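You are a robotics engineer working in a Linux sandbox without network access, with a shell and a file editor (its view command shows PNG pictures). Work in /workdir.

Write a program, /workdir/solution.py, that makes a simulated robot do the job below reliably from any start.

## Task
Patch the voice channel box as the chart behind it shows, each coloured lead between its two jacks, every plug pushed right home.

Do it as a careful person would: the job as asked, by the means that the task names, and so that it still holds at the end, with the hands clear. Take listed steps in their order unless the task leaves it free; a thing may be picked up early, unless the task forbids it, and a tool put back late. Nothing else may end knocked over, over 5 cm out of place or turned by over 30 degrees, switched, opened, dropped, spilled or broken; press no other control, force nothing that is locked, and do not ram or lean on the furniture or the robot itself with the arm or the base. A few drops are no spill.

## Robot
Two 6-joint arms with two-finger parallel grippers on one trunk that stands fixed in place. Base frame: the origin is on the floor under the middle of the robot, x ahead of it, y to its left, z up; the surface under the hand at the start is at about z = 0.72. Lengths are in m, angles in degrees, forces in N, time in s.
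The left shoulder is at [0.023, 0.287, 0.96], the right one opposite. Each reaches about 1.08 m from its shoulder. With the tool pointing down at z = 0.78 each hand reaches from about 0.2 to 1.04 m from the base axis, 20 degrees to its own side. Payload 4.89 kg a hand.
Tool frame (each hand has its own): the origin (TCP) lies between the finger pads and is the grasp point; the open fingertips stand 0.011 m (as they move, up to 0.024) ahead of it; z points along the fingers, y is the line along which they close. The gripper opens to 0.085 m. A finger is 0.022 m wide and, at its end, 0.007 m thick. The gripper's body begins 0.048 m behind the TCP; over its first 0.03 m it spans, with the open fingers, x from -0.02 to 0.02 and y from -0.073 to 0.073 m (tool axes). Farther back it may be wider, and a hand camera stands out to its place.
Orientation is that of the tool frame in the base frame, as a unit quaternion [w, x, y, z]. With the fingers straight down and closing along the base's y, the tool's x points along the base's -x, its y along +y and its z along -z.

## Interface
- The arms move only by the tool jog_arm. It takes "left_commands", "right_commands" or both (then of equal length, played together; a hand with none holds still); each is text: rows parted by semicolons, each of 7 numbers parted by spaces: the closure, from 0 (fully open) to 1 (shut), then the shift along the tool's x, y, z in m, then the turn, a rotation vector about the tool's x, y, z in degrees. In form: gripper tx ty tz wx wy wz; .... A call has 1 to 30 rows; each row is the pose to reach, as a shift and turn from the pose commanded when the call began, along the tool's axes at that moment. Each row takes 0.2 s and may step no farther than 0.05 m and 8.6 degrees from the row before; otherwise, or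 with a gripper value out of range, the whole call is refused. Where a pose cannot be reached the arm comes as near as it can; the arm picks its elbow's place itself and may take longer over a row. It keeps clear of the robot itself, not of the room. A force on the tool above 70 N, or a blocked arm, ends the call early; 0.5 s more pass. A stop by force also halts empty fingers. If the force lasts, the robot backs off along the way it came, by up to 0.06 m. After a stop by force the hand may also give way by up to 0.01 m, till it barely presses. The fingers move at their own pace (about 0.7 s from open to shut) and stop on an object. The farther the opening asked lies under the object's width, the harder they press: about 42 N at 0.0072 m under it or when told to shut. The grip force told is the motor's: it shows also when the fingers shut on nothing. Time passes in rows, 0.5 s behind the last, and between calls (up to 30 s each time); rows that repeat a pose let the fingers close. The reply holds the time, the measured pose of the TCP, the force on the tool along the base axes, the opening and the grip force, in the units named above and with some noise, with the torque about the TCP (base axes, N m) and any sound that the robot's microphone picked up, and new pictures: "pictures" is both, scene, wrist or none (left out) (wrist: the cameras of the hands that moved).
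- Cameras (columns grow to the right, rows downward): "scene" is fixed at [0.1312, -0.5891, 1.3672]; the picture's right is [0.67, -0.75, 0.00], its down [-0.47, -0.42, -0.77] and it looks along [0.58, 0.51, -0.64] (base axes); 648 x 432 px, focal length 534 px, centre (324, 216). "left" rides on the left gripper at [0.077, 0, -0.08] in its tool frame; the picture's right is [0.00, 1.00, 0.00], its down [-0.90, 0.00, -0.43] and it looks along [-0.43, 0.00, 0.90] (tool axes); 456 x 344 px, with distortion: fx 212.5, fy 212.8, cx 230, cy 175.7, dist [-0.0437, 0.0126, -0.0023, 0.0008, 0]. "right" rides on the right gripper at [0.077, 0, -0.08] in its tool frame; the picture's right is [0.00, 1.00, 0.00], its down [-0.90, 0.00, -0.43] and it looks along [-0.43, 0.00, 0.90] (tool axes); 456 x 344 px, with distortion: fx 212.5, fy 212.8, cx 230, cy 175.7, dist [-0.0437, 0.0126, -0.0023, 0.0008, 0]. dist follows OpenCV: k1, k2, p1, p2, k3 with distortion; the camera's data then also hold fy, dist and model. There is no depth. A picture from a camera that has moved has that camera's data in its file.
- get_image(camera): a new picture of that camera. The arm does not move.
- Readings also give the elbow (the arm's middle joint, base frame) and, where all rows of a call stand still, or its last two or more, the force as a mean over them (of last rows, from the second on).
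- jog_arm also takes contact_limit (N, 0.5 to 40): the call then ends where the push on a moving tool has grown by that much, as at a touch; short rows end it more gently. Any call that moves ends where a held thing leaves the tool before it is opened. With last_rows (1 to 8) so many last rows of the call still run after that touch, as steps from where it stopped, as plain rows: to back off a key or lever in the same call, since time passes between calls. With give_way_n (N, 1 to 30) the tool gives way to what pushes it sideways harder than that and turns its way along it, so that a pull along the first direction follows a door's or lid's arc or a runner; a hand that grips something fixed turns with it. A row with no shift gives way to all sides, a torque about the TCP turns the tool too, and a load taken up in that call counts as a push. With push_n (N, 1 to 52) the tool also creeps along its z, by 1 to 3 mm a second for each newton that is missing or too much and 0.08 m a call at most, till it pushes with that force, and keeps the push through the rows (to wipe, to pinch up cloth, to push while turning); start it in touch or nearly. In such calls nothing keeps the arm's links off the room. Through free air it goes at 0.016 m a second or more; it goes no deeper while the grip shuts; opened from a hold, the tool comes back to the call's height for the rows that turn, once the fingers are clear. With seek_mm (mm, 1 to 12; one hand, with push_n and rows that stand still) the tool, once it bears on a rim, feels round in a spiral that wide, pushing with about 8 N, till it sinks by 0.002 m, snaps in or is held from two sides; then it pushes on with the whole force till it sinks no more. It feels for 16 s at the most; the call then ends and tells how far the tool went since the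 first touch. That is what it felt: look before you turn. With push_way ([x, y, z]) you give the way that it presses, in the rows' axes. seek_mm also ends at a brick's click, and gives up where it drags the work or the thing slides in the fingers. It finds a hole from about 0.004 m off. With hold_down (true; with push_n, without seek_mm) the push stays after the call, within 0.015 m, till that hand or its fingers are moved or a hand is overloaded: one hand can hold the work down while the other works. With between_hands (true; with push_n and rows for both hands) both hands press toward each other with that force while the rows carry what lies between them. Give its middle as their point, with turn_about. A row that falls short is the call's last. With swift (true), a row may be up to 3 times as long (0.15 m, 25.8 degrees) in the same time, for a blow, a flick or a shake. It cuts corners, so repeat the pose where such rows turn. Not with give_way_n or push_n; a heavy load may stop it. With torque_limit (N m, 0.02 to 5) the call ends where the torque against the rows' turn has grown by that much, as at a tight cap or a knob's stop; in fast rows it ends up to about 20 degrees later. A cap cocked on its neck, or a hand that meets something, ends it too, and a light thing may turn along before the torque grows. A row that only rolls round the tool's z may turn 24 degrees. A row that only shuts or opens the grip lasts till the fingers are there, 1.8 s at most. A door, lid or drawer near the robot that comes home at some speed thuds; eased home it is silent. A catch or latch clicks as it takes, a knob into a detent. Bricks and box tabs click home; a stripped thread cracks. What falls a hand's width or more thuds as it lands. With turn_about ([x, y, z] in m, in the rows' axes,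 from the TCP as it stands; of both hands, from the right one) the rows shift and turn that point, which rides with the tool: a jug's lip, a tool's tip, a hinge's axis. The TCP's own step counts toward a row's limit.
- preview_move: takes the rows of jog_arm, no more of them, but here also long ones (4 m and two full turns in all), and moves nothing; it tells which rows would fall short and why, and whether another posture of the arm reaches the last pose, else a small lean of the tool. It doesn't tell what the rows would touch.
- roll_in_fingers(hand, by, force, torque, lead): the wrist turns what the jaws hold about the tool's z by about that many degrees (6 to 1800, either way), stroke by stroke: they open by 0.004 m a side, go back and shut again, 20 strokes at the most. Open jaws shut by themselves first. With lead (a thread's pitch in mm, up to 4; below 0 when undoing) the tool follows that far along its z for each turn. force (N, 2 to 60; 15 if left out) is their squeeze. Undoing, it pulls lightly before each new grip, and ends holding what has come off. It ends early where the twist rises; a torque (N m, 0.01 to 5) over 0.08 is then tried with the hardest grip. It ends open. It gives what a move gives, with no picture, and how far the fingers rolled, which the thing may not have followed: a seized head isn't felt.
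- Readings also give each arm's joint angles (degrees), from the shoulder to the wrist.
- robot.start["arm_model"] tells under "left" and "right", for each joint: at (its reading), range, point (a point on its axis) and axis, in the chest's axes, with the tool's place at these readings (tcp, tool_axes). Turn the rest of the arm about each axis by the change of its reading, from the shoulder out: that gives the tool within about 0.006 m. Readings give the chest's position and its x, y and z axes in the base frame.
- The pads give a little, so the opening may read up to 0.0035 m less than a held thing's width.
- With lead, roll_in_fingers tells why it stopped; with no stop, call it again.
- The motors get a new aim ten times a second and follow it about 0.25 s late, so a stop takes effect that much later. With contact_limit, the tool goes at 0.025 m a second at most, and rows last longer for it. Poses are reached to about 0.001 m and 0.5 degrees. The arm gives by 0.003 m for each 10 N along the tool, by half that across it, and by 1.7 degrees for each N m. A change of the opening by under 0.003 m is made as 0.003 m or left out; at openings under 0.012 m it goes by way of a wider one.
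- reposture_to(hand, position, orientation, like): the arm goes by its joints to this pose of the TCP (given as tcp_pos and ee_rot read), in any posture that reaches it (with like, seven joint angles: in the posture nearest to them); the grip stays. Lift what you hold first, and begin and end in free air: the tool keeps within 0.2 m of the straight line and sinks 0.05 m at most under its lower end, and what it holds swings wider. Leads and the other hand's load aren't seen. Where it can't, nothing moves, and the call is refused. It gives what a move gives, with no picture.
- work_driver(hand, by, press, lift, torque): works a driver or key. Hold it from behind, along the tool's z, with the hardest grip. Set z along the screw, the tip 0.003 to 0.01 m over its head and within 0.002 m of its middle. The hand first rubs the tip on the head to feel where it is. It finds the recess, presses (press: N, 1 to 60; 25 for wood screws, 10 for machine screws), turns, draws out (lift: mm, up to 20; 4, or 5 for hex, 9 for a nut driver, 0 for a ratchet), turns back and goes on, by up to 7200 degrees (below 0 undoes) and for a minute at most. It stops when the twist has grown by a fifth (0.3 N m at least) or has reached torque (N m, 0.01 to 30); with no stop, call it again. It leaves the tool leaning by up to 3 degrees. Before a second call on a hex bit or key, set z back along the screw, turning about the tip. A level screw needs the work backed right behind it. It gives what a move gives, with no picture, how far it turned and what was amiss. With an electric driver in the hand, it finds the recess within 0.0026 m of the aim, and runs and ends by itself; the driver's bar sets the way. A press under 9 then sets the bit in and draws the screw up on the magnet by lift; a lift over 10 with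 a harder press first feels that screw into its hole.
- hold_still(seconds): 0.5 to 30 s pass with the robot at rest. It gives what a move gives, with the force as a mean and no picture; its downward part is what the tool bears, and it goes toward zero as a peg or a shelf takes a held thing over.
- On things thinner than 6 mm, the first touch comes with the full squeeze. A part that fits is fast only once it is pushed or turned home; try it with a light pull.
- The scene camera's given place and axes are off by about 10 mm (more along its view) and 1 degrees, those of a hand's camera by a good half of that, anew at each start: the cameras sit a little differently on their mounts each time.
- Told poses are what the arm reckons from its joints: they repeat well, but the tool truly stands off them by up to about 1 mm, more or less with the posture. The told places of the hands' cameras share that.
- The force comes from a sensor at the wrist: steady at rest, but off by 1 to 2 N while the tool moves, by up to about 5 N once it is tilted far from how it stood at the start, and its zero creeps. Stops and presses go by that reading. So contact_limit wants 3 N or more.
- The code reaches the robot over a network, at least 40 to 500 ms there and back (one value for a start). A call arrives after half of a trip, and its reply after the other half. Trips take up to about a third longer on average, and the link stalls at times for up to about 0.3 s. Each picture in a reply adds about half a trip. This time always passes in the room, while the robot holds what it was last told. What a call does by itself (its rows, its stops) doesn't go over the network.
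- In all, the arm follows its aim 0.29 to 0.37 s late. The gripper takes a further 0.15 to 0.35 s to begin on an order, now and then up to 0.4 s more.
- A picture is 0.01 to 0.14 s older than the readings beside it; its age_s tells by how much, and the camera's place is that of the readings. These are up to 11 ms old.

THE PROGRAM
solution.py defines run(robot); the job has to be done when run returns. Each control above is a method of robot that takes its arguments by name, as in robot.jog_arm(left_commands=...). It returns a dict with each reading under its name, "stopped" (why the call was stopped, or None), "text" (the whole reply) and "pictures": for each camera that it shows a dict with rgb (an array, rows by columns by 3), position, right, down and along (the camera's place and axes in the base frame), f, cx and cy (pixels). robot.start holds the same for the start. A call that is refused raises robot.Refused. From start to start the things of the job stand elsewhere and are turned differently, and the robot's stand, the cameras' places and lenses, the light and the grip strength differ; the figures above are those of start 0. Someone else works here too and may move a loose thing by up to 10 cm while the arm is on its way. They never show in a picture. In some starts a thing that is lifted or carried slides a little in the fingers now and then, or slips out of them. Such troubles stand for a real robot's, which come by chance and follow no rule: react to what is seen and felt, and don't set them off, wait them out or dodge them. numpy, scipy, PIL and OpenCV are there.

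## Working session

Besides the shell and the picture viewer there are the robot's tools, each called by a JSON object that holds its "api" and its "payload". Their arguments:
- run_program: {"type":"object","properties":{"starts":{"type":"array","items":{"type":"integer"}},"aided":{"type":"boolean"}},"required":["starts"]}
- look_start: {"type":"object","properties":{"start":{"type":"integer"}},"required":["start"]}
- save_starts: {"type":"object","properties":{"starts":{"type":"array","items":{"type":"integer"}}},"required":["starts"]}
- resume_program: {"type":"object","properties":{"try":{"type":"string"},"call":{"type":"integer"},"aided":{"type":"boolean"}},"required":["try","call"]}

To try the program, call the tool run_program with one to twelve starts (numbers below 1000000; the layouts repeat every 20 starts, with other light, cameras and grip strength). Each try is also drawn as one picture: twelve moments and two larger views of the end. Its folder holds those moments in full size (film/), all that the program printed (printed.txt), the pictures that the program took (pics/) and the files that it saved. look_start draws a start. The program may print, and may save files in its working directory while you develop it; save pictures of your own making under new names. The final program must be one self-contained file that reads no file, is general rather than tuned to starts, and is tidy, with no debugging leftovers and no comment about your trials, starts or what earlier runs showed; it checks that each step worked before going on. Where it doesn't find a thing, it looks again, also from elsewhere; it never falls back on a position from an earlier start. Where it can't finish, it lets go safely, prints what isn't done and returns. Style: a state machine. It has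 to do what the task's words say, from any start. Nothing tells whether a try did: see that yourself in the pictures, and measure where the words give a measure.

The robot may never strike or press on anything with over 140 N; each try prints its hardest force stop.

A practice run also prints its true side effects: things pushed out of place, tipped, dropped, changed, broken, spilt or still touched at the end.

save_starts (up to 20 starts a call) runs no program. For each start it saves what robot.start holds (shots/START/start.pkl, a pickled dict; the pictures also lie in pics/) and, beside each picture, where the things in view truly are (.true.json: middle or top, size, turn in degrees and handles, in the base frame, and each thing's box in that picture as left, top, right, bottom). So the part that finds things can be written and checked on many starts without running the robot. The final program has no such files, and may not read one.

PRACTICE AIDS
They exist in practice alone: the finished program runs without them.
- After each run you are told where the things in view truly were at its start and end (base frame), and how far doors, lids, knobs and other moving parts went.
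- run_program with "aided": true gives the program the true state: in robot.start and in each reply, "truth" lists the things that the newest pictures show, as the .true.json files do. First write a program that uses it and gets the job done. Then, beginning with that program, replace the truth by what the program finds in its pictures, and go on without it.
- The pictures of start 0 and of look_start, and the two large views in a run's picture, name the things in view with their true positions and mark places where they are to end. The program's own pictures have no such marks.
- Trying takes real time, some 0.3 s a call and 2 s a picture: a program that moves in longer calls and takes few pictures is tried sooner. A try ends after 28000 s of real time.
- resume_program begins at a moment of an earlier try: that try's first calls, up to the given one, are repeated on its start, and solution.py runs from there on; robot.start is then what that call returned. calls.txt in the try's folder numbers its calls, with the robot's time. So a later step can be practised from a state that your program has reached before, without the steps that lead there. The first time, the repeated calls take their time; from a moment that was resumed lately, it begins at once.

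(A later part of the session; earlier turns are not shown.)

```bash
cd /workdir/dev; ls; wc -l src/*; cat src/10_head.py src/20_view.py
```

```text
_built.py
a1.py
base.py
build.sh
cal5.pkl
crop.py
devtail.py
dp.py
e1.py
e2.py
e3.py
e4.py
ed.py
geo.py
ih.py
ih2.py
jk.py
lg.py
lib.py
m0.png
m1.png
m2.png
m3.png
mont.py
n.sh
resume.py
sh.py
show.py
sides.py
src
src_v1
src_v2
src_v3_tandem
t1.py
t2.py
t3.py
t4.py
t5.py
t6.py
t7.py
t8.py
t9.py
tilt.py
tops.py
x1.py
x2.py
x3.py
z.png
z1.png
z2.png
z3.png
  110 src/10_head.py
   81 src/20_view.py
  201 src/30_panel.py
  148 src/40_plugs.py
  186 src/50_room.py
   86 src/60_arm.py
  195 src/70_plans.py
  423 src/80_job.py
 1430 total
"""Patches the voice channel box as its chart shows.

The hand cameras are calibrated on the box's panel, the wiring is read from the chart, and the
leads are patched one by one.  A plug is taken from the table with the hand slanted along it, so
that a quarter turn of the wrist points the pin down with the hand in front of the jack.  A plug
that cannot be taken like that is first carried to a free spot in front of the box.
"""
import itertools
from collections import Counter
from dataclasses import dataclass, replace

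import cv2
import numpy as np
from scipy import ndimage
from scipy.optimize import least_squares, minimize
from scipy.spatial.distance import cdist
from scipy.spatial.transform import Rotation

HANDS = ("left", "right")
SIDE = {"left": 1.0, "right": -1.0}
UP = np.array([0.0, 0.0, 1.0])
TABLE_Z = 0.72
CLUTTER_HEIGHT = 0.11

# The left arm (the right one is its mirror image) and the hand, in the tool frame.
SHOULDER_PLACE = np.array([0.06, 0.42, 0.96])
UPPER_ARM, FOREARM = 0.425, 0.392
WRIST_OFFSET, WRIST_LINK, HAND_LENGTH = 0.1333, 0.0997, 0.242
MOST_WRIST_FOLD = 47.0
CAMERA_PLACE = np.array([0.077, 0.0, -0.08])
CAMERA_LOOK = np.array([-0.43, 0.0, 0.903])
CAMERA_TILT = 25.5
PAD_HALF_WIDTH = 0.011
PAD_END = 0.0235
FULL_OPENING = 0.085
GRASP_OPENING = 0.025
RELEASE_OPENING = 0.021
PARKING_PLACE = np.array([0.39, 0.56, 1.10])
ARMS_APART = 0.03

# The box and its panel: u runs to the right, v toward the front edge.
PANEL_HEIGHT = 0.046
BOX_HALF = np.array([0.140, 0.070])
MODULE_WIDTH = 0.041
MODULE_HALF_LENGTH = 0.066
RING_RADIUS = 0.0096
ROW_V = {"OUT": -0.002, "IN": 0.040}
MODULES = ("MIC PRE", "GATE", "DE-ESS", "COMP", "EQ", "REC")
MODULE_RGB = np.array([(1.55, 0.60, 0.55), (0.78, 0.78, 0.78), (0.45, 0.98, 0.62),
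                       (0.50, 0.80, 1.30), (1.50, 1.15, 0.45), (1.00, 0.75, 1.20)])
RING_RGB = {"OUT": np.full(3, 2.0), "IN": np.full(3, 0.4)}
JACKS = [("OUT", column) for column in range(5)] + [("IN", column) for column in range(1, 6)]

# The chart: a leaning sheet with an enlarged drawing of the panel.
CHART_SLOPE = 62.0
CHART_SCALE = 1.178
CHART_DRAWING_UP = 0.179
CHART_HALF_WIDTH = 0.21
CHART_LENGTH = 0.30

# A plug, measured along its axis from the barrel's middle toward the tip.
COLOURS = ("red", "yellow", "white", "blue")
PLUG_RADIUS = 0.0065
BARREL_HALF = 0.013
SHOULDER = 0.019
TIP = 0.049
TAIL = -0.024

TETHER = 0.23
HANG_HEIGHT = 1.14
PIN = TIP - SHOULDER
LIFT_OVER_JACK = PIN + 0.005
LIFT_OVER_CORDS = PIN + 0.075
MOST_TRIES = 6
MOST_SWEEPS = 4


def unit(vector):
    vector = np.asarray(vector, float)
    return vector / np.linalg.norm(vector, axis=-1, keepdims=True)


def heading(degrees):
    """Level unit vector, turned from straight ahead to the left."""
    angle = np.radians(degrees)
    return np.array([np.cos(angle), np.sin(angle), 0.0])


def bearing(vector):
    return float(np.degrees(np.arctan2(vector[1], vector[0])))


def wrapped(degrees):
    return (degrees + 180.0) % 360.0 - 180.0


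def bell(value, width):
    return np.exp(-0.5 * (value / width) ** 2)


def flat_distance(a, b):
    return np.linalg.norm((np.asarray(a) - np.asarray(b))[..., :2], axis=-1)


def segment_distance(points, start, end):
    run = end - start
    share = np.clip((points - start) @ run / max(run @ run, 1e-12), 0.0, 1.0)
    return np.linalg.norm(points - start - share[..., None] * run, axis=-1)


# ---------------------------------------------------------------- pictures

class View:
    """A picture with its camera.  mount is the camera's shift and turn from its told place."""

    def __init__(self, picture, mount):
        self.picture = picture
        self.rgb = np.asarray(picture["rgb"], np.float32)
        self.focal = np.array([picture["f"], picture.get("fy", picture["f"])], float)
        self.centre = np.array([picture["cx"], picture["cy"]], float) - 0.5
        self.dist = np.array(picture.get("dist", np.zeros(5)), float)
        left, _, right = np.linalg.svd(np.stack([picture[k] for k in ("right", "down", "along")], 1))
        self.told_axes = left @ right
        self.told_place = np.array(picture["position"], float)
        self.set_mount(mount)
        self.cache = {}

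    def set_mount(self, mount):
        self.place = self.told_place + self.told_axes @ mount[:3]
        self.axes = self.told_axes @ Rotation.from_rotvec(mount[3:]).as_matrix()

    def project(self, points):
        local = (np.asarray(points) - self.place) @ self.axes
        depth = np.maximum(local[..., 2], 1e-3)
        x, y = np.clip(local[..., 0] / depth, -2, 2), np.clip(local[..., 1] / depth, -2, 2)
        k1, k2, p1, p2, k3 = self.dist
        r = x * x + y * y
        gain = 1 + r * (k1 + r * (k2 + r * k3))
        bent = np.stack([x * gain + 2 * p1 * x * y + p2 * (r + 2 * x * x),
                         y * gain + p1 * (r + 2 * y * y) + 2 * p2 * x * y], -1)
        return np.where(local[..., 2:] > 0.01, bent * self.focal + self.centre, -1e3)

    def sees(self, points, margin=2):
        pixels = self.project(points)
        return np.all((pixels >= margin) & (pixels < np.array(self.rgb.shape[1::-1]) - margin), -1)

    def sample(self, image, points):
        """The image's values where a grid of points appears; zero outside the picture."""
        pixels = self.project(points).astype(np.float32)
        grid = pixels.reshape(-1, pixels.shape[-2], 2)
        return cv2.remap(image, grid, None, cv2.INTER_LINEAR).reshape(pixels.shape[:-1] + image.shape[2:])

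    def table_colour(self):
        if "table" not in self.cache:
            x, y = np.mgrid[0.30:0.85:0.005, -0.45:0.45:0.005]
            points = np.stack([x, y, np.full_like(x, TABLE_Z)], -1)
            seen = self.sample(self.rgb, points)[self.sees(points)]
            if len(seen) < 200:
                seen = self.rgb.reshape(-1, 3)
            top = seen.max(1)
            grey = seen[(top - seen.min(1) < 0.25 * top) & (top > 55)]
            self.cache["table"] = np.median(grey, 0) if len(grey) > 20 else np.full(3, 110.0, np.float32)
        return self.cache["table"]

    def balanced(self):
        """The picture in units of the table's grey."""
        if "balanced" not in self.cache:
            self.cache["balanced"] = self.rgb / self.table_colour()
        return self.cache["balanced"]

    def likeness(self, colour):
        """About 1 where the picture shows a lead of this colour, about 0 elsewhere."""
        if colour not in self.cache:
            self.cache[colour] = colour_likeness(self.balanced(), colour)
        return self.cache[colour]


def colour_likeness(rgb, colour):
    r, g, b = rgb[..., 0], rgb[..., 1], rgb[..., 2]
    top = rgb.max(-1) + 0.15
    if colour == "red":
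        value = (r - np.maximum(g, b) - np.abs(g - b)) / top / 0.55
    elif colour == "yellow":
        value = (np.minimum(r, g) - b - np.maximum(np.abs(r - 1.15 * g) - 0.2 * g, 0)) / top / 0.58
    elif colour == "blue":
        value = (b - r - 2 * np.maximum(r - g, 0) - 2 * np.maximum(g - 0.8 * b, 0)) / top / 0.57
    else:
        value = (rgb.min(-1) - 0.5 * (rgb.max(-1) - rgb.min(-1)) - 0.85) / 0.75
    return np.clip(value, 0.0, 1.2).astype(np.float32)
```

```bash
cd /workdir/dev; cat src/80_job.py
```

```text
# ---------------------------------------------------------------- the job

class Job:
    """The state machine: each state is a method that does one step and returns the next state."""

    def __init__(self, robot):
        self.arms = {hand: Arm(robot, hand) for hand in HANDS}
        self.room = Room()
        self.wiring = {}
        self.home = set()
        self.last_seen = {}
        self.tries = Counter()
        self.colour = self.jack = self.grasp = self.arm = self.held = self.seat = self.once_gripped = None

    # ------------------------------------------------------------ helpers

    def other(self, arm):
        return self.arms[other_hand(arm.hand)]

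    def arm_near(self, place):
        return self.arms["left" if place[1] > 0 else "right"]

    def anchor(self):
        """The jack in which the other plug of the lead in work stands, or None."""
        return next((jack for jack in self.wiring[self.colour] if jack in self.room.seated and jack != self.jack), None)

    def depth(self):
        """How far the held plug's tip should be under the panel."""
        return self.seat.place[2] + PIN - self.arm.pose.place[2]

    def before_box(self):
        """The pose in front of the box from which the hand goes to its seat."""
        return self.seat.shifted(UP * LIFT_OVER_CORDS - heading(self.seat.yaw) * (0.13 - ROW_V[self.jack[0]]))

    def travel(self, arm, goal):
        margin, poses = route(self.room, arm, goal, self.other(arm))
        return all(arm.move(pose) for pose in poses) if margin > -0.02 else arm.feel_along(poses, 8)

    def park(self, arm):
        goal = parking_pose(arm.hand)
        if arm.pose.steps_to(goal, 0.01, 3.0) > 1 and not self.travel(arm, goal):
            arm.feel(arm.pose.shifted(heading(90 * SIDE[arm.hand]) * 0.08 + UP * 0.02), 5)
            self.travel(arm, goal)

    def look(self, arm, target, distance, yaw, tilt):
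        """A picture of target from about this distance, or from farther where the hand needs more room."""
        self.park(self.other(arm))
        arm.closure = 0.0
        poses = [camera_pose(target, distance + farther, yaw, tilt + steeper)
                 for farther in (0.0, 0.03, 0.06, 0.10, 0.14) for steeper in (0, 10, 20)]
        gaps = [min(self.room.clearance(arm.hand, pose, FULL_OPENING, True), 0.015) for pose in poses]
        if max(gaps) > 0:
            self.travel(arm, poses[int(np.argmax(gaps))])
        return arm.view()

    def look_twice(self, arm, target, distance, yaw=0.0):
        yaw -= 15 * SIDE[arm.hand]
        target = target + heading(yaw) * 0.1 * distance
        return [self.look(arm, target, distance, yaw, tilt) for tilt in (5, 33)]

    def loose_plugs(self, views, middle, half, least):
        plugs = find_plugs(views, self.colour, middle, half, least)
        seated = [self.room.box.jack(jack) + UP * SHOULDER for jack in self.room.seated]
        return [plug for plug in plugs if self.room.to_box(plug.point(np.array([0.0, SHOULDER]))).min() > 0.003
                and self.room.to_chart(plug.middle) > 0.008 and plug.middle[2] > TABLE_Z
                and (plug.middle[2] < TABLE_Z + 0.015 or plug.score > least + 0.08)
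                and all(np.linalg.norm(plug.middle - place) > 0.02 for place in seated)]

    def search(self):
        """The loose plugs of the lead in work, sought first where they were last seen."""
        middle = self.room.box.middle
        places = [np.array([middle[0] + x, middle[1] + y, TABLE_Z])
                  for x, y in ((-0.05, 0.24), (-0.05, -0.24), (-0.18, 0.0), (0.05, 0.0))]
        if self.colour in self.last_seen:
            places.insert(0, self.last_seen[self.colour])
        yaw = (0, 35, -35)[self.tries["search", self.colour] % 3]
        for place in places:
            views = self.look_twice(self.arm_near(place), place, 0.38, yaw)
            self.room.map_table(views, self.colour)
            for rough in self.loose_plugs(views, place, (0.24, 0.28), 0.6)[:3]:
                views = self.look_twice(self.arm_near(rough.middle), rough.middle, 0.23, yaw)
                plugs = self.loose_plugs(views, rough.middle, (0.09, 0.09), 0.8)
                if plugs:
                    self.last_seen[self.colour] = plugs[0].middle
                    return plugs
        return []

    # ------------------------------------------------------------ states

    def find_box(self):
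        for hand, (y, tilt) in itertools.product(HANDS[::-1], ((0.0, 25), (0.12, 35), (-0.12, 15))):
            arm = self.arms[hand]
            self.room.box = find_box(self.look(arm, np.array([0.72, y, TABLE_Z]), 0.44, 0.0, tilt))
            if self.room.box is not None:
                return self.calibrate
        return self.finish

    def read_chart(self):
        box = self.room.box
        for hand, (yaw, tilt) in itertools.product(HANDS, ((0, 65), (20, 70), (-20, 60))):
            view = self.look(self.arms[hand], box.middle + [0.22, 0.0, 0.13], 0.42, yaw, tilt)
            chart = find_chart(view, box)
            self.room.chart = chart or self.room.chart
            wiring = chart and read_wiring(view, chart)
            if wiring:
                self.wiring = {colour: wiring[colour] for colour in patching_order(wiring)}
                return self.survey
        return self.finish

    def calibrate(self):
        for hand in HANDS[::-1]:
            arm, box = self.arms[hand], self.room.box
            views, panels, result = [], [], None
            for yaw, tilt in ((0, 8), (35, 25), (0, 50), (-35, 25), (20, 40), (-20, 40), (0, 20)):
                view = self.look(arm, box.middle, 0.23, box.yaw + yaw, tilt)
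                panel = find_box(view)
                if panel is not None:
                    views.append(view)
                    panels.append(panel)
                result = calibrate(views, panels) if len(views) >= 4 else None
                if result is not None:
                    break
            if result is None:
                return self.retry("calibrate", 3, self.find_box)
            arm.mount, self.room.box = result
        return self.read_chart

    def survey(self):
        found = []
        for arm in self.arms.values():
            place = self.room.box.middle + [-0.06, 0.26 * SIDE[arm.hand], -PANEL_HEIGHT]
            views = self.look_twice(arm, place, 0.42)
            self.room.map_table(views)
            for self.colour in COLOURS:
                found += self.loose_plugs(views, place, (0.24, 0.28), 0.75)
        self.last_seen = {plug.colour: plug.middle for plug in sorted(found, key=lambda plug: plug.score)}
        return self.choose

    def retry(self, what, most, state):
        self.tries[what] += 1
        return state if self.tries[what] <= most else self.finish

    def choose(self):
        """Picks the next jack: a lead's empty ones first, then those whose plug is not home."""
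        for colour, jacks in self.wiring.items():
            left = sorted((jack for jack in jacks if jack not in self.home),
                          key=lambda jack: (jack in self.room.seated, jack[0] == "IN"))
            if left and self.tries[colour] < MOST_TRIES:
                self.colour, self.jack = colour, left[0]
                self.tries[colour] += 1
                self.tries["push"] = 0
                return self.check_box
        return self.finish

    def check_box(self):
        """Looks at the box, which may have been moved, and at the table in front of it."""
        box = self.room.box
        arm = self.arm_near(self.last_seen.get(self.colour, box.middle))
        view = self.look(arm, box.middle - heading(box.yaw) * 0.05, 0.36, box.yaw, 22)
        self.room.map_table([view], self.colour)
        panel = find_box(view, box)
        if panel is None or panel.gap_to(box) > 0.0022:
            return self.measure_box
        return self.fetch()

    def measure_box(self):
        for (yaw, tilt), arm in itertools.product(((0, 15), (30, 25), (-30, 25)), self.arms.values()):
            rough = find_box(self.look(arm, self.room.box.middle, 0.40, yaw, tilt))
            panel = rough and find_box(self.look(arm, rough.middle, 0.24, rough.yaw + yaw, tilt), rough)
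            if panel is not None:
                self.room.box = panel
                break
        return self.fetch()

    def fetch(self):
        self.once_gripped = self.push
        return self.reach_in if self.jack in self.room.seated else self.locate

    def locate(self):
        self.grasp = best_grasp(self.room, self.search(), HANDS)
        if self.grasp is not None:
            self.arm = self.arms[self.grasp.hand]
            return self.aim
        self.tries["search", self.colour] += 1
        if self.anchor() is not None and self.tries["search", self.colour] % 2 == 0:
            self.jack, self.once_gripped = self.anchor(), self.unplug
            return self.reach_in
        return self.choose

    def aim(self):
        """Measures the chosen plug from close by and brings the open hand before it."""
        arm, grasp = self.arm, self.grasp
        self.park(self.other(arm))
        arm.closure = 0.0
        views = [arm.view() for pose in side_lookouts(self.room, grasp) if self.travel(arm, pose)]
        if not self.travel(arm, grasp.lookout().shifted(UP * 0.04)) or not arm.feel(grasp.lookout(), 6):
            return self.withdraw
        views.append(arm.view())
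        plug = measure_plug(views, grasp.plug) if len(views) > 1 else fit_plug(views, grasp.plug, False)
        if plug.score < 0.7 or np.linalg.norm(plug.middle - grasp.plug.middle) > 0.012:
            return self.withdraw
        self.grasp = grasp.fitted_to(plug)
        return self.take

    def take(self):
        arm, pose = self.arm, self.grasp.pose
        arm.grip(GRASP_OPENING)
        if not arm.feel(pose.shifted(UP * 0.02), 6):
            return self.withdraw
        arm.feel(pose.shifted(-UP * 0.003), 4, 0.002)
        short = arm.pose.place[2] - pose.place[2]
        if short > 0.004:
            return self.withdraw
        arm.move(pose.shifted(UP * max(short + 0.0012, 0.0)))
        arm.grip(0.0)
        self.held = arm.pose.to_tool(self.grasp.plug)
        self.held.middle[1] = 0.0
        if not arm.holds_something() or not arm.feel(arm.pose.shifted(UP * 0.06 - self.grasp.plug.way * 0.02), 8):
            return self.let_go
        return self.carry if self.grasp.direct and arm.holds_plug() else self.stage

    def withdraw(self):
        self.arm.feel(self.arm.pose.backed(0.03).shifted(UP * 0.06), 8)
        return self.choose

    def let_go(self):
        self.last_seen[self.colour] = self.arm.pose.place * [1, 1, 0] + UP * TABLE_Z
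        self.arm.grip(max(GRASP_OPENING, self.arm.opening + 0.01))
        return self.withdraw

    def put_down(self):
        """After a carry that was stopped: lowers what the hand still holds until it touches, and lets go."""
        arm = self.arm
        if arm.holds_something():
            lower = [arm.pose.shifted(-UP * drop) for drop in np.arange(0.0, arm.pose.place[2] - TABLE_Z, 0.01)]
            clear = list(itertools.takewhile(lambda pose: self.room.clearance(arm.hand, pose, arm.opening) > 0.01, lower))
            arm.feel_along(clear[-1:], 5)
        return self.let_go

    def lay_other_end(self, goal, landing):
        """Lifts the lead clear of the table and lowers it till its other plug touches down at landing."""
        arm = self.arm
        here = arm.pose.place
        hang = Pose(np.r_[here[:2], HANG_HEIGHT], goal.yaw, goal.pitch)
        over = Pose(np.r_[landing[:2] - heading(goal.yaw)[:2] * 0.05, HANG_HEIGHT], goal.yaw, goal.pitch)
        if not (arm.feel_along([arm.pose.raised_to(0.95), hang], 12) and arm.move(over, 0.012)):
            return False
        arm.stand(10)
        return arm.move(over.shifted(UP * (TABLE_Z + 0.26 - HANG_HEIGHT)), 0.015)

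    def stage(self):
        """Lays the held plug in front of the box, where it can be taken directly."""
        arm, held = self.arm, self.held
        rest = best_of(resting_places(self.room, self.colour, self.anchor() or self.jack))
        yaw = own_yaw(arm.hand, bearing(-rest.way * np.sign(held.way[0])))
        pitch = -np.degrees(np.arctan(held.way[2] / held.way[0]))
        goal = pose_with(held.middle, rest.middle, yaw, pitch)
        if self.anchor() is None:
            aside = np.sign(np.cross(rest.way, arm.pose.place - rest.middle)[2]) * np.cross(UP, rest.way)
            lifted = self.lay_other_end(goal, rest.point(-0.04) + aside * 0.14)
        else:
            lifted = arm.feel_along([arm.pose.raised_to(0.90), goal.raised_to(0.90)], 12)
        if not (lifted and arm.feel(goal.shifted(UP * 0.04), 12)):
            return self.put_down
        arm.feel(goal.shifted(-UP * 0.002), 4)
        return self.let_go

    def carry(self):
        """Brings the plug before the box; a lead's other plug is left on the table in front, if it is still loose."""
        arm = self.arm
        if self.anchor() is None:
            self.seat, rest = seat_and_rest(self.room, arm.hand, self.held, self.jack)
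            self.last_seen[self.colour] = rest.middle
            lifted = self.lay_other_end(self.seat, rest.point(0.02))
        else:
            self.seat = best_of(seats(self.room, arm.hand, self.held, self.jack))
            lifted = arm.feel(arm.pose.raised_to(self.before_box().place[2]), 8)
        return self.line_up if lifted and arm.feel(self.before_box(), 8) and arm.holds_plug() else self.put_down

    def line_up(self):
        """Makes sure that the box still stands where it stood, and takes the plug over the cords to its jack."""
        arm = self.arm
        panel = find_box(arm.view(), self.room.box)
        if panel is not None and panel.gap_to(self.room.box) > 0.003:
            self.room.box = panel
            self.seat = best_of(seats(self.room, arm.hand, self.held, self.jack))
        return self.enter if arm.feel(self.seat.shifted(UP * LIFT_OVER_CORDS), 8) else self.back_out

    def back_out(self):
        """Takes a plug that would not go in away from the box, to be grasped anew."""
        arm = self.arm
        if not arm.holds_something():
            return self.let_go
        arm.feel_along([arm.pose.raised_to(self.before_box().place[2]), self.before_box()], 8)
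        return self.stage

    def enter(self):
        """Feels for the jack's mouth; each try allows for another turn of the plug in the fingers."""
        arm, held, yaw = self.arm, self.held, self.seat.yaw
        search = MouthSearch()
        for _ in range(8):
            ahead, aside = search.best()
            self.held = Plug(held.colour, held.middle, Rotation.from_rotvec([0.0, ahead / TIP, 0.0]).apply(held.way))
            self.seat = upright_pose(self.held, self.room.box.jack(self.jack) + heading(yaw + 90) * aside, yaw)
            above = self.seat.shifted(UP * LIFT_OVER_JACK)
            if not arm.feel(above, 9):
                break
            arm.feel(above.shifted(-UP * 0.015), 9, 0.001)
            if self.depth() > 0.007:
                return self.push
            if not arm.holds_plug():
                break
            search.missed(ahead, aside, self.depth())
            arm.move(above)
        return self.back_out

    def push(self):
        """Pushes the plug till it snaps in.  If it has slid in the fingers it is taken anew, else a cord is in the way."""
        arm = self.arm
        arm.heard = ""
        arm.feel(replace(self.seat, place=arm.told_place - UP * (PIN + 0.014 - self.depth())), 27, 0.002)
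        if arm.force > 8:
            arm.move(replace(self.seat, place=arm.pose.place + UP * 0.001))
        if self.depth() < 0.010 and arm.holds_plug():
            return self.back_out
        self.room.seated[self.jack] = self.colour
        if "snap" in arm.heard:
            self.home.add(self.jack)
            return self.release
        self.tries["push"] += 1
        if self.tries["push"] > 2 * MOST_SWEEPS + 1:
            return self.release
        self.once_gripped = self.push if self.tries["push"] % 2 else self.sweep
        return self.regrip

    def regrip(self):
        """Lets the plug stand in its jack and takes it anew, squarely and high enough to push it home."""
        arm = self.arm
        depth = min(self.depth(), 0.025)
        arm.grip(RELEASE_OPENING)
        self.held = squarely_held(self.colour)
        self.seat = upright_pose(self.held, self.room.box.jack(self.jack), self.seat.yaw)
        arm.feel(self.seat.shifted(UP * (PIN - depth)), 8)
        return self.grip_standing

    def draw_out(self):
        if not self.arm.feel(self.seat.shifted(UP * (LIFT_OVER_JACK + 0.005)), 35, 0.002) or not self.arm.holds_plug():
            return False
        self.home.discard(self.jack)
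        self.room.seated.pop(self.jack)
        return True

    def sweep(self):
        """Draws the plug out and over the cord that lay under it, then sweeps the cords off the jack with its pin."""
        arm = self.arm
        if not self.draw_out():
            return self.release
        beside = self.seat.shifted(heading(self.seat.yaw + 90) * 0.006 * (-1) ** (self.tries["push"] // 2))
        if not arm.feel_along([self.seat.shifted(UP * LIFT_OVER_CORDS), beside.shifted(UP * (PIN + 0.008))], 8):
            return self.back_out
        arm.feel(beside.shifted(UP * (PIN - 0.008)), 4, 0.001)
        self.held = replace(self.held, middle=self.held.point(-self.depth()))
        self.seat = upright_pose(self.held, self.room.box.jack(self.jack), self.seat.yaw)
        skim = self.seat.shifted(UP * (PIN + 0.0008))
        arm.move(skim)
        for end in sweeps(self.room, arm.hand, skim, self.jack, 45 * (self.tries["push"] // 2)):
            arm.feel(end, 4, 0.003)
            arm.move(skim, 0.006)
        return self.enter if arm.holds_plug() else self.back_out

    def reach_in(self):
        """Brings the open fingers round a plug that stands in its jack."""
        self.held = squarely_held(self.colour)
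        self.arm, self.seat = best_of((merit, (arm, seat)) for arm in self.arms.values()
                                      for merit, seat in seats(self.room, arm.hand, self.held, self.jack))
        arm, around = self.arm, self.seat.shifted(UP * (0.0 if self.jack in self.home else 0.006))
        self.park(self.other(arm))
        if not self.travel(arm, self.before_box().shifted(UP * 0.03)):
            return self.withdraw
        arm.grip(GRASP_OPENING)
        if not arm.feel_along([around.backed(0.04).shifted(UP * 0.02 - heading(around.yaw) * 0.04),
                               around.backed(0.03), around], 8):
            return self.release
        return self.grip_standing

    def grip_standing(self):
        self.arm.grip(0.0)
        if self.arm.opening > 0.005:
            return self.once_gripped
        self.home.discard(self.jack)
        self.room.seated.pop(self.jack)
        return self.release

    def unplug(self):
        """Draws a plug out again, so that its lead can be lifted and laid anew."""
        return self.carry if self.draw_out() else self.release

    def release(self):
        """Opens the hand and takes it away; where a cord holds it back, it returns and tries the other way out."""
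        arm = self.arm
        arm.grip(RELEASE_OPENING)
        seat = replace(self.seat, place=arm.pose.place)
        for way in [way_out(seat), way_out_of_loop(seat)] * 2:
            passed = list(itertools.takewhile(lambda pose: arm.feel(pose, 4), way))
            if len(passed) == len(way):
                break
            for pose in passed[::-1]:
                arm.move(pose, 0.01)
        return self.choose

    def finish(self):
        for arm in self.arms.values():
            self.park(arm)
        return None

    def run(self):
        state = self.find_box
        while state is not None:
            state = state()


def run(robot):
    Job(robot).run()
```

```bash
cd /workdir/dev; cat src/70_plans.py
```

```text
# ---------------------------------------------------------------- planning

@dataclass
class Grasp:
    """A way to take a plug; a direct one lets it go on into a jack."""
    hand: str
    plug: Plug
    pose: Pose
    direct: bool
    merit: float

    def lookout(self):
        return self.pose.backed(0.06).shifted(UP * 0.02)

    def fitted_to(self, plug):
        """The same grasp on a better measure of its plug."""
        yaw = self.pose.yaw + wrapped(bearing(plug.way) - bearing(self.plug.way))
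        pitch = self.pose.pitch - self.direct * (plug.rise() - self.plug.rise())
        return Grasp(self.hand, plug, grasp_pose(plug, yaw, pitch), self.direct, self.merit)


def own_yaw(hand, yaw):
    """The yaw among its full turns that lies in the range of this arm's wrist."""
    return wrapped(yaw + 30 * SIDE[hand]) - 30 * SIDE[hand]


def grasp_pose(plug, yaw, pitch):
    """The pose whose pads reach well under the plug's axis and end short of its shoulder."""
    along = plug.way @ tool_axes(yaw, pitch)
    along = along * np.sign(along[0])
    low_side = -1.0 if along[2] > -1e-6 else 1.0
    corner = np.array([low_side * PAD_HALF_WIDTH, 0.0, PAD_END])
    middle = (corner - 0.005 * np.array([-along[2], 0.0, along[0]])
              - low_side * along * max(2 * PAD_HALF_WIDTH * along[0] - BARREL_HALF, 0.002))
    return pose_with(middle, plug.middle, yaw, pitch)


def grasps(room, plug, hands, direct):
    """The ways to take a plug that the arms can reach."""
    tail = bearing(-plug.way)
    if direct:
        options = [(tail, -slant - plug.rise(), abs(slant - 45) / 30) for slant in (45, 40, 35)]
    else:
        options = [(tail + flip, pitch, abs(pitch) / 100 + flip / 2000)
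                   for flip in (0, 180) for pitch in (0, -15, 15, -30, 30)]
    for hand, (yaw, pitch, cost) in itertools.product(hands, options):
        grasp = Grasp(hand, plug, grasp_pose(plug, own_yaw(hand, yaw), pitch), direct, 0.0)
        gap = min(room.clearance(hand, pose, GRASP_OPENING) for pose in (grasp.pose, grasp.lookout()))
        wrist = grasp.pose.backed(HAND_LENGTH).place
        tall_things_near = wrist[0] > room.box.middle[0] - 0.1 and not room.in_lane(wrist, 0.04)
        if gap > (0.008 if direct else -0.002) and not (tall_things_near and abs(pitch) > 20):
            grasp.merit = (direct + 30 * min(gap, 0.025) - cost + 0.1 * SIDE[hand] * np.tanh(wrist[1] / 0.15)
                           - 0.2 * abs(plug.middle[1] - room.box.middle[1]))
            yield grasp


def best_grasp(room, plugs, hands):
    found = [grasp for plug in plugs for direct in (True, False) for grasp in grasps(room, plug, hands, direct)]
    return max(found, key=lambda grasp: grasp.merit, default=None)


def side_lookouts(room, grasp):
    """Poses that show a plug from both sides of the hand's way to it."""
    for side in (-1, 1):
        poses = [grasp.lookout().shifted(heading(grasp.pose.yaw + 90) * side * 0.07 + UP * height)
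                 for height in (0.03, 0.06, 0.10)]
        yield from [pose for pose in poses if room.clearance(grasp.hand, pose, FULL_OPENING) > 0.025][:1]


def squarely_held(colour):
    """A plug in the tool frame, as a faultless direct grasp holds it."""
    plug = Plug(colour, np.zeros(3), heading(180))
    return grasp_pose(plug, 0.0, -45.0).to_tool(plug)


def upright_pose(held, place, yaw):
    """The pose that holds a plug pin down with its shoulder at this place."""
    return pose_with(held.point(SHOULDER), place, yaw, np.degrees(np.arctan2(held.way[0], held.way[2])))


def way_out(seat):
    """The poses by which the hand leaves a plug that is home, with the fingers trailing over the cords."""
    away = -heading(seat.yaw)
    return [seat.backed(0.03), seat.shifted(away * 0.11 + UP * 0.045), seat.shifted(away * 0.19 + UP * 0.10)]


def way_out_of_loop(seat):
    """The same for a hand over whose back a cord has fallen: it stands upright, so that the cord slides off."""
    return [seat.backed(0.03)] + [Pose(seat.place - heading(seat.yaw) * back + UP * rise, seat.yaw, pitch)
                                  for back, rise, pitch in ((0.09, 0.03, 0), (0.17, 0.0, -15), (0.25, 0.02, -15))]


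def seats(room, hand, held, jack):
    """Poses with the plug home in its jack, each with a merit for keeping off the other plugs."""
    for turn in range(-45, 46, 5):
        pose = upright_pose(held, room.box.jack(jack), room.box.yaw + turn)
        way = [pose, pose.shifted(UP * PIN / 2), pose.shifted(UP * LIFT_OVER_CORDS)] + way_out(pose)
        gap = min(room.clearance(hand, at, RELEASE_OPENING, but=jack) for at in way)
        yield 400 * min(gap, 0.005) - abs(turn) / 100, pose


def sweeps(room, hand, skim, jack, turn):
    """Four strokes of the pin along the panel, away from its jack and as long as there is room."""
    spot = room.box.jack(jack)
    for way in map(heading, room.box.yaw + turn + np.arange(0, 360, 90)):
        def free(length):
            uv = room.box.axes() @ (spot + way * length - room.box.middle)
            return (np.all(np.abs(uv) < BOX_HALF - 0.003)
                    and all(flat_distance(spot + way * length, room.box.jack(other)) > 0.017 for other in room.seated)
                    and room.clearance(hand, skim.shifted(way * length), 2 * PLUG_RADIUS) > 0.001)

        yield skim.shifted(way * max(itertools.takewhile(free, np.arange(0.004, 0.045, 0.002)), default=0.0))


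def resting_places(room, colour, jack):
    """Places for a plug within its cord's reach of a jack, each with a merit for being bare and easy to grasp."""
    anchor = room.box.jack(jack)
    for turn in range(-66, 67, 6):
        way = heading(room.box.yaw + 180 + turn)
        plug = Plug(colour, anchor + way * TETHER + UP * (TABLE_Z + PLUG_RADIUS - anchor[2]), way)
        free = room.on_map(room.to_anything, plug.point(np.linspace(-0.05, TIP, 8))).min()
        off_plugs = min([segment_distance(room.box.jack(other), anchor, anchor + way * TETHER)
                         for other in room.seated if other != jack] + [0.03])
        dragged = Plug(colour, plug.point(-0.02), way)
        direct = max((grasp.merit for grasp in grasps(room, dragged, HANDS, True)), default=0.0)
        yield 30 * min(free, 0.04) + 20 * off_plugs + direct - abs(turn) / 200, plug


def best_of(options):
    return max(options, key=lambda option: option[0])[1]


def seat_and_rest(room, hand, held, jack):
    """A seat for a lead's first plug and a place for the other one, to which the cord runs well aside of the pin."""
    pairs = itertools.product(seats(room, hand, held, jack), resting_places(room, held.colour, jack))
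    return best_of((seat_merit + rest_merit + min(abs(wrapped(bearing(-rest.way) - seat.yaw)), 70) / 25, (seat, rest))
                   for (seat_merit, seat), (rest_merit, rest) in pairs)


class MouthSearch:
    """The odds of where a jack's mouth lies from where the pin is expected, learnt from light touches.

    A plug turns in the fingers far more easily than it moves across them, so most of the doubt
    lies ahead of the hand and behind it.  A touch near the mouth sinks into its bevel.
    """
    AHEAD, ASIDE, LEVEL = np.meshgrid(np.arange(-0.008, 0.0101, 0.0005), np.arange(-0.003, 0.0031, 0.0005),
                                      np.arange(-0.006, 0.0061, 0.0005), indexing="ij")

    def __init__(self):
        self.odds = ((4 * bell(self.AHEAD - 0.0005, 0.001) + bell(self.AHEAD - 0.003, 0.005))
                     * (bell(self.ASIDE, 0.0007) + 0.03) * (bell(self.LEVEL, 0.0012) + 0.05))

    def best(self):
        chance = ndimage.gaussian_filter(self.odds.sum(2), 1.6)
        at = np.unravel_index(np.argmax(chance), chance.shape) + (0,)
        return self.AHEAD[at], self.ASIDE[at]

    def missed(self, ahead, aside, sunk):
        off = np.hypot(self.AHEAD - ahead, self.ASIDE - aside)
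        bevel = np.interp(off, [0.001, 0.002, 0.003, 0.004], [0.003, 0.002, 0.0006, 0.0])
        self.odds *= (bell(sunk - self.LEVEL - bevel, 0.0008) + 0.02) * np.interp(off, [0.0008, 0.002], [0.05, 1.0])
        self.odds = ndimage.gaussian_filter1d(self.odds, 1.0, axis=0) / self.odds.sum()


def route(room, arm, goal, other):
    """The lowest way over the table that keeps an arm clear, as a list of poses, and by how much it does."""
    def gap(pose):
        return room.clearance(arm.hand, pose, arm.opening, True, other)

    ends = [(pose.place, gap(pose) - 0.002) for pose in (arm.pose, goal)]

    def margin(pose):
        return gap(pose) - min([0.028] + [least + 0.15 * np.linalg.norm(pose.place - end) for end, least in ends])

    options = []
    for upright, height in itertools.product((False, True), (0.0, 0.90, 0.96, 1.02, 1.08)):
        high = [pose.raised_to(height) for pose in (arm.pose, goal)]
        poses = [arm.pose] + [Pose(pose.place, pose.yaw, 10.0) if upright else pose for pose in high] + [goal]
        least = min(margin(a.towards(b, share)) for a, b in zip(poses, poses[1:])
                    for share in np.linspace(0, 1, 2 + int(a.steps_to(b, 0.03, 10))))
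        options.append((least, [b for a, b in zip(poses, poses[1:]) if a.steps_to(b, 0.001, 0.2) > 1]))
        if least >= 0:
            break
    return max(options, key=lambda option: option[0])


def patching_order(wiring):
    """The colours in an order that leaves the way to each OUT jack free of a plug in front of it."""
    def blocked(order):
        return sum(wiring[early][1][1] == wiring[late][0][1] for early, late in itertools.combinations(order, 2))

    from_the_right = sorted(wiring, key=lambda colour: -sum(column for _, column in wiring[colour]))
    return list(min(itertools.permutations(from_the_right), key=blocked))
```

```bash
cd /workdir/dev; cat src/50_room.py src/60_arm.py
```

```text
# ---------------------------------------------------------------- the arms' shape and the room

def tool_axes(yaw, pitch):
    ahead, lean = heading(yaw), np.radians(pitch)
    return np.stack([-ahead * np.cos(lean) - UP * np.sin(lean), heading(yaw + 90),
                     ahead * np.sin(lean) - UP * np.cos(lean)], 1)


@dataclass
class Pose:
    """A place of the TCP.  The hand faces yaw, away from its camera, and leans that way by pitch."""
    place: np.ndarray
    yaw: float
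    pitch: float

    def axes(self):
        return tool_axes(self.yaw, self.pitch)

    def shifted(self, shift):
        return Pose(self.place + shift, self.yaw, self.pitch)

    def backed(self, distance):
        return self.shifted(-distance * self.axes()[:, 2])

    def raised_to(self, height):
        return self.shifted(UP * max(height - self.place[2], 0.0))

    def towards(self, other, share):
        return Pose(self.place + share * (other.place - self.place), self.yaw + share * (other.yaw - self.yaw),
                    self.pitch + share * (other.pitch - self.pitch))

    def steps_to(self, other, step, turn):
        return max(np.linalg.norm(other.place - self.place) / step,
                   np.hypot(other.yaw - self.yaw, other.pitch - self.pitch) / turn)

    def to_tool(self, plug):
        return Plug(plug.colour, (plug.middle - self.place) @ self.axes(), plug.way @ self.axes(), plug.score)

    def to_room(self, held):
        return Plug(held.colour, self.place + self.axes() @ held.middle, self.axes() @ held.way, held.score)


def pose_with(local, place, yaw, pitch):
    """The pose that brings a point of the tool frame to this place."""
    return Pose(place - tool_axes(yaw, pitch) @ local, yaw, pitch)


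def camera_pose(target, distance, yaw, tilt):
    """The pose whose camera looks at target, tilted from straight down toward yaw."""
    return pose_with(CAMERA_PLACE + CAMERA_LOOK * distance, target, yaw, tilt - CAMERA_TILT)


def arm_joints(hand, pose):
    """The arm's joints from the wrist to the elbow, and how many degrees the tightest has to spare."""
    side, tool = SIDE[hand], pose.axes()[:, 2]
    shoulder = SHOULDER_PLACE * [1.0, side, 1.0]
    wrist = pose.place - HAND_LENGTH * tool
    turn = bearing(wrist - shoulder) + side * np.degrees(np.arcsin(min(WRIST_OFFSET / flat_distance(wrist, shoulder), 1)))
    ahead, across = heading(turn), heading(turn + 90)
    link = unit(np.cross(tool, across))
    knuckle = wrist - WRIST_LINK * link
    forearm_end = knuckle + side * WRIST_OFFSET * across
    out, up = (forearm_end - shoulder) @ ahead, forearm_end[2] - shoulder[2]
    bend = np.arccos(np.clip((out ** 2 + up ** 2 - UPPER_ARM ** 2 - FOREARM ** 2) / (2 * UPPER_ARM * FOREARM), -1, 1))
    lift = np.arctan2(out, up) - np.arctan2(FOREARM * np.sin(bend), UPPER_ARM + FOREARM * np.cos(bend))
    elbow = shoulder + UPPER_ARM * (ahead * np.sin(lift) + UP * np.cos(lift))
    facing = -pose.axes()[:, 0]
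    roll = np.degrees(np.arctan2(np.cross(facing, link) @ tool, facing @ link))
    roll = pose.yaw - turn + wrapped(roll - pose.yaw + turn)
    fold = np.degrees(np.arcsin(side * tool @ across))
    spare = min(np.degrees(bend) - 20, 160 - np.degrees(bend), 170 - abs(roll), 90 - abs(np.degrees(lift)),
                MOST_WRIST_FOLD - fold, fold + 65)
    return np.array([wrist, knuckle, forearm_end, elbow]), spare


def hand_balls(opening):
    """Balls (x, y, z, radius) that fill the gripper and its camera, in the tool frame."""
    half = opening / 2
    finger = [(0.006, half + 0.003, z, 0.005) for z in (0.018, 0.009, 0.0, -0.009)]
    finger += [(0.008, half + 0.005, -0.020, 0.012), (0.006, half + 0.017, -0.033, 0.015),
               (0.004, 0.036 + 0.45 * half, -0.050, 0.017), (0.002, 0.043 + 0.3 * half, -0.068, 0.019)]
    balls = [(x * a, y * b, z, radius) for x, y, z, radius in finger for a in (-1, 1) for b in (-1, 1)]
    balls += [(0.0, y, -0.072, 0.024) for y in (-0.018, 0.018)]
    balls += [(0.0, 0.0, z, 0.042) for z in (-0.11, -0.14, -0.17, -0.20)]
    return np.array(balls + [(0.08, 0.0, -0.095, 0.028), (0.05, 0.0, -0.115, 0.025), (-0.036, 0.0, -0.10, 0.026)])


def arm_balls(hand, pose, opening):
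    """Balls that fill an arm, as centres and radii, and the degrees that its joints have to spare."""
    joints, spare = arm_joints(hand, pose)
    links = np.concatenate([np.linspace(a, b, 4) for a, b in zip(joints, joints[1:])])
    balls = hand_balls(opening)
    return (np.r_[pose.place + balls[:, :3] @ pose.axes().T, links],
            np.r_[balls[:, 3], np.full(len(links), 0.062)], spare)


def other_hand(hand):
    return HANDS[hand == HANDS[0]]


def parking_pose(hand):
    return Pose(PARKING_PLACE * [1.0, SIDE[hand], 1.0], 0.0, 0.0)


PARKED = {hand: arm_balls(hand, parking_pose(hand), FULL_OPENING) for hand in HANDS}


def block_distance(local, half):
    outside = np.abs(local) - half
    return np.linalg.norm(np.maximum(outside, 0), axis=-1) + np.minimum(outside.max(-1), 0)


class Room:
    """What is known of the table: the box, the chart, the seated plugs and where the top is bare."""
    STEP = 0.004
    CELLS = np.stack(np.meshgrid(np.arange(0.33, 1.0, STEP), np.arange(-0.66, 0.66, STEP), [TABLE_Z],
                                 indexing="ij"), -1)[:, :, 0]

    def __init__(self):
        self.box = None
        self.chart = None
        self.seated = {}
        self.covered = np.zeros(self.CELLS.shape[:2], bool)
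        self.to_clutter = np.ones(self.covered.shape)
        self.to_anything = np.ones(self.covered.shape)

    def map_table(self, views, colour=None):
        """Takes over what the pictures show of the table; a lead of this colour counts as gone."""
        seen, bare = np.zeros((2,) + self.covered.shape, bool)
        for view in views:
            rgb = view.sample(cv2.GaussianBlur(view.balanced(), (0, 0), 0.8), self.CELLS)
            top = rgb.max(-1)
            clear = ndimage.binary_erosion(view.sees(self.CELLS) & (top > 0.3), iterations=2)
            seen |= clear
            bare |= clear & (top - rgb.min(-1) < 0.12 * top + 0.05) & (top > 0.42) & (top < 1.35)
            if colour is not None:
                own = view.sample(view.likeness(colour), self.CELLS) > 0.4
                bare |= ndimage.binary_dilation(own & ~ndimage.binary_opening(own, iterations=3), iterations=2)
        self.covered[seen] = ~bare[seen]
        solid = ndimage.binary_opening(self.covered, np.ones((7, 7))) & ~self.in_lane(self.CELLS, 0.0)
        self.to_clutter = ndimage.distance_transform_edt(~solid, self.STEP) if solid.any() else np.ones(solid.shape)
        self.to_anything = ndimage.distance_transform_edt(~self.covered, self.STEP)

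    def on_map(self, field, points):
        cells = (points[..., :2] - self.CELLS[0, 0, :2]) / self.STEP
        return ndimage.map_coordinates(field, np.moveaxis(cells, -1, 0), order=1, mode="nearest")

    def in_lane(self, points, margin):
        """Whether points lie in the strip of table that leads up to the chart."""
        return np.abs(points[..., 1] - (self.chart or self.box).middle[1]) < CHART_HALF_WIDTH + margin

    def to_box(self, points, swell=0.0):
        """Distance from the box; swell widens it and raises its top."""
        local = (points - self.box.middle + UP * PANEL_HEIGHT) @ np.r_[self.box.axes(), [UP]].T
        return block_distance(local, np.r_[BOX_HALF + swell / 3, PANEL_HEIGHT + swell])

    def to_chart(self, points):
        across, down = self.chart.axes()
        face = np.cross(down, across)
        centre = self.chart.middle + down * (CHART_DRAWING_UP - CHART_LENGTH / 2) - face * 0.03
        return block_distance((points - centre) @ np.array([across, down, face]).T,
                              np.array([CHART_HALF_WIDTH, CHART_LENGTH / 2, 0.03]))

    def distance(self, points, passing, but):
        """Distance from all that stands on the table; a passing hand keeps off the patched cords too."""
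        gaps = [np.hypot(self.on_map(self.to_clutter, points), np.maximum(points[:, 2] - TABLE_Z - CLUTTER_HEIGHT, 0))]
        if self.box is not None:
            gaps.append(self.to_box(points, 0.17 if passing and self.seated else 0.0))
        if self.chart is not None:
            gaps.append(self.to_chart(points))
        for jack in set(self.seated) - {but}:
            foot = self.box.jack(jack)
            gaps.append(segment_distance(points, foot, foot + UP * (SHOULDER + BARREL_HALF)) - PLUG_RADIUS)
            gaps.append(segment_distance(points, foot, foot + UP * 0.06) - 0.002)
        return np.min(gaps, 0)

    def clearance(self, hand, pose, opening, passing=False, other=None, but=None):
        """How far an arm stays off the room and the other arm (parked, unless given); negative if it cannot get there."""
        centres, radii, spare = arm_balls(hand, pose, opening)
        gaps = self.distance(centres, passing, but) - radii
        gaps = np.where(radii > 0.018, np.minimum(gaps, centres[:, 2] - TABLE_Z - radii), gaps)
        other_centres, other_radii, _ = arm_balls(other.hand, other.pose, other.opening) if other else PARKED[other_hand(hand)]
        gaps = np.minimum(gaps, (cdist(centres, other_centres) - other_radii).min(1) - radii - ARMS_APART)
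        return float(gaps.min() if spare >= 0 else min(gaps.min(), 0.002 * spare - 0.005))


# ---------------------------------------------------------------- moving an arm

class Arm:
    """One arm with its latest readings, its camera's mount and the pose that it was last told."""

    def __init__(self, robot, hand):
        self.robot = robot
        self.hand = hand
        self.mount = np.zeros(6)
        self.closure = 0.0
        self.heard = ""
        self.pose = Pose(np.zeros(3), 0.0, 0.0)
        self.take(robot.start)
        self.told_place, self.told_turn = self.pose.place, self.turn

    def take(self, reply):
        w, x, y, z = reply[f"{self.hand}_ee_rot"]
        self.turn = Rotation.from_quat([x, y, z, w])
        axes = self.turn.as_matrix()
        yaw = self.pose.yaw + wrapped(bearing(axes[:, 1]) - 90 - self.pose.yaw)
        pitch = np.degrees(np.arctan2(-axes[2, 0], -axes[2, 2]))
        self.pose = Pose(np.array(reply[f"{self.hand}_tcp_pos"], float), yaw, pitch)
        self.opening = reply[f"{self.hand}_opening"]
        self.force = np.linalg.norm(reply[f"{self.hand}_force"])
        self.stopped = reply["stopped"]
        self.heard += str(reply.get("heard", ""))

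    def jog(self, places, turns, **options):
        """Sends poses as rows, which count from the told pose; tells whether the last one was reached."""
        back = self.told_turn.inv()
        rows = np.c_[np.full(len(places), self.closure), back.apply(places - self.told_place),
                     (back * turns).as_rotvec(degrees=True)]
        text = ";".join(" ".join(f"{value:.5f}" for value in row) for row in rows)
        reply = self.robot.jog_arm(**{f"{self.hand}_commands": text}, **options)
        self.take(reply)
        run, miss = places[-1] - self.told_place, self.pose.place - places[-1]
        turn_miss = (turns[-1].inv() * self.turn).as_rotvec()
        close = np.linalg.norm(miss) < 0.006 and np.linalg.norm(turn_miss) < 0.05
        if "row's line" in (self.stopped or "") and np.linalg.norm(rows[-1, 4:]) < 1:
            self.told_place, self.told_turn = places[-1] + run * (miss @ run) / max(run @ run, 1e-12), turns[-1]
        elif self.stopped or ("out of reach" in reply["text"] and not close):
            self.told_place, self.told_turn = self.pose.place, self.turn
        else:
            trust = np.interp(np.linalg.norm(run), [0.0, 0.2], [0.15, 0.6]) * (self.force < 8)
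            self.told_place = places[-1] + trust * miss
            self.told_turn = turns[-1] * Rotation.from_rotvec(trust * turn_miss)
        return close and not self.stopped

    def stand(self, count):
        self.jog(np.tile(self.told_place, (count, 1)), Rotation.concatenate([self.told_turn] * count))

    def move(self, goal, step=0.03, turn=5.0, **options):
        """Goes straight to a pose, gently at both ends; tells whether it got there."""
        start = Pose(self.told_place, self.pose.yaw, self.pose.pitch)
        count = int(start.steps_to(goal, step, turn)) + 1
        shares = np.arange(1, count + 1) / count
        if "contact_limit" not in options and count <= 28:
            shares = shares ** 2 * (3 - 2 * shares)
        for part in np.array_split(shares, (count + 27) // 28):
            poses = [start.towards(goal, share) for share in np.r_[part, part[-1], part[-1]]]
            if not self.jog(np.array([pose.place for pose in poses]),
                            Rotation.from_matrix([pose.axes() for pose in poses]), **options):
                return False
        return True

    def feel(self, goal, limit, step=0.005):
        """Goes slowly to a pose, but no farther than a push of limit newtons."""
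        return self.move(goal, step=step, turn=3.0, contact_limit=limit)

    def feel_along(self, poses, limit):
        return all(self.feel(pose, limit) for pose in poses)

    def grip(self, opening):
        self.closure = float(np.clip(1 - opening / FULL_OPENING, 0.0, 1.0))
        self.stand(3)

    def holds_plug(self):
        return self.closure == 1.0 and abs(self.opening - 2 * PLUG_RADIUS) < 0.0018

    def holds_something(self):
        return self.closure == 1.0 and self.opening > 0.0015

    def view(self):
        return View(self.robot.get_image(camera=self.hand)["pictures"][self.hand], self.mount)
```

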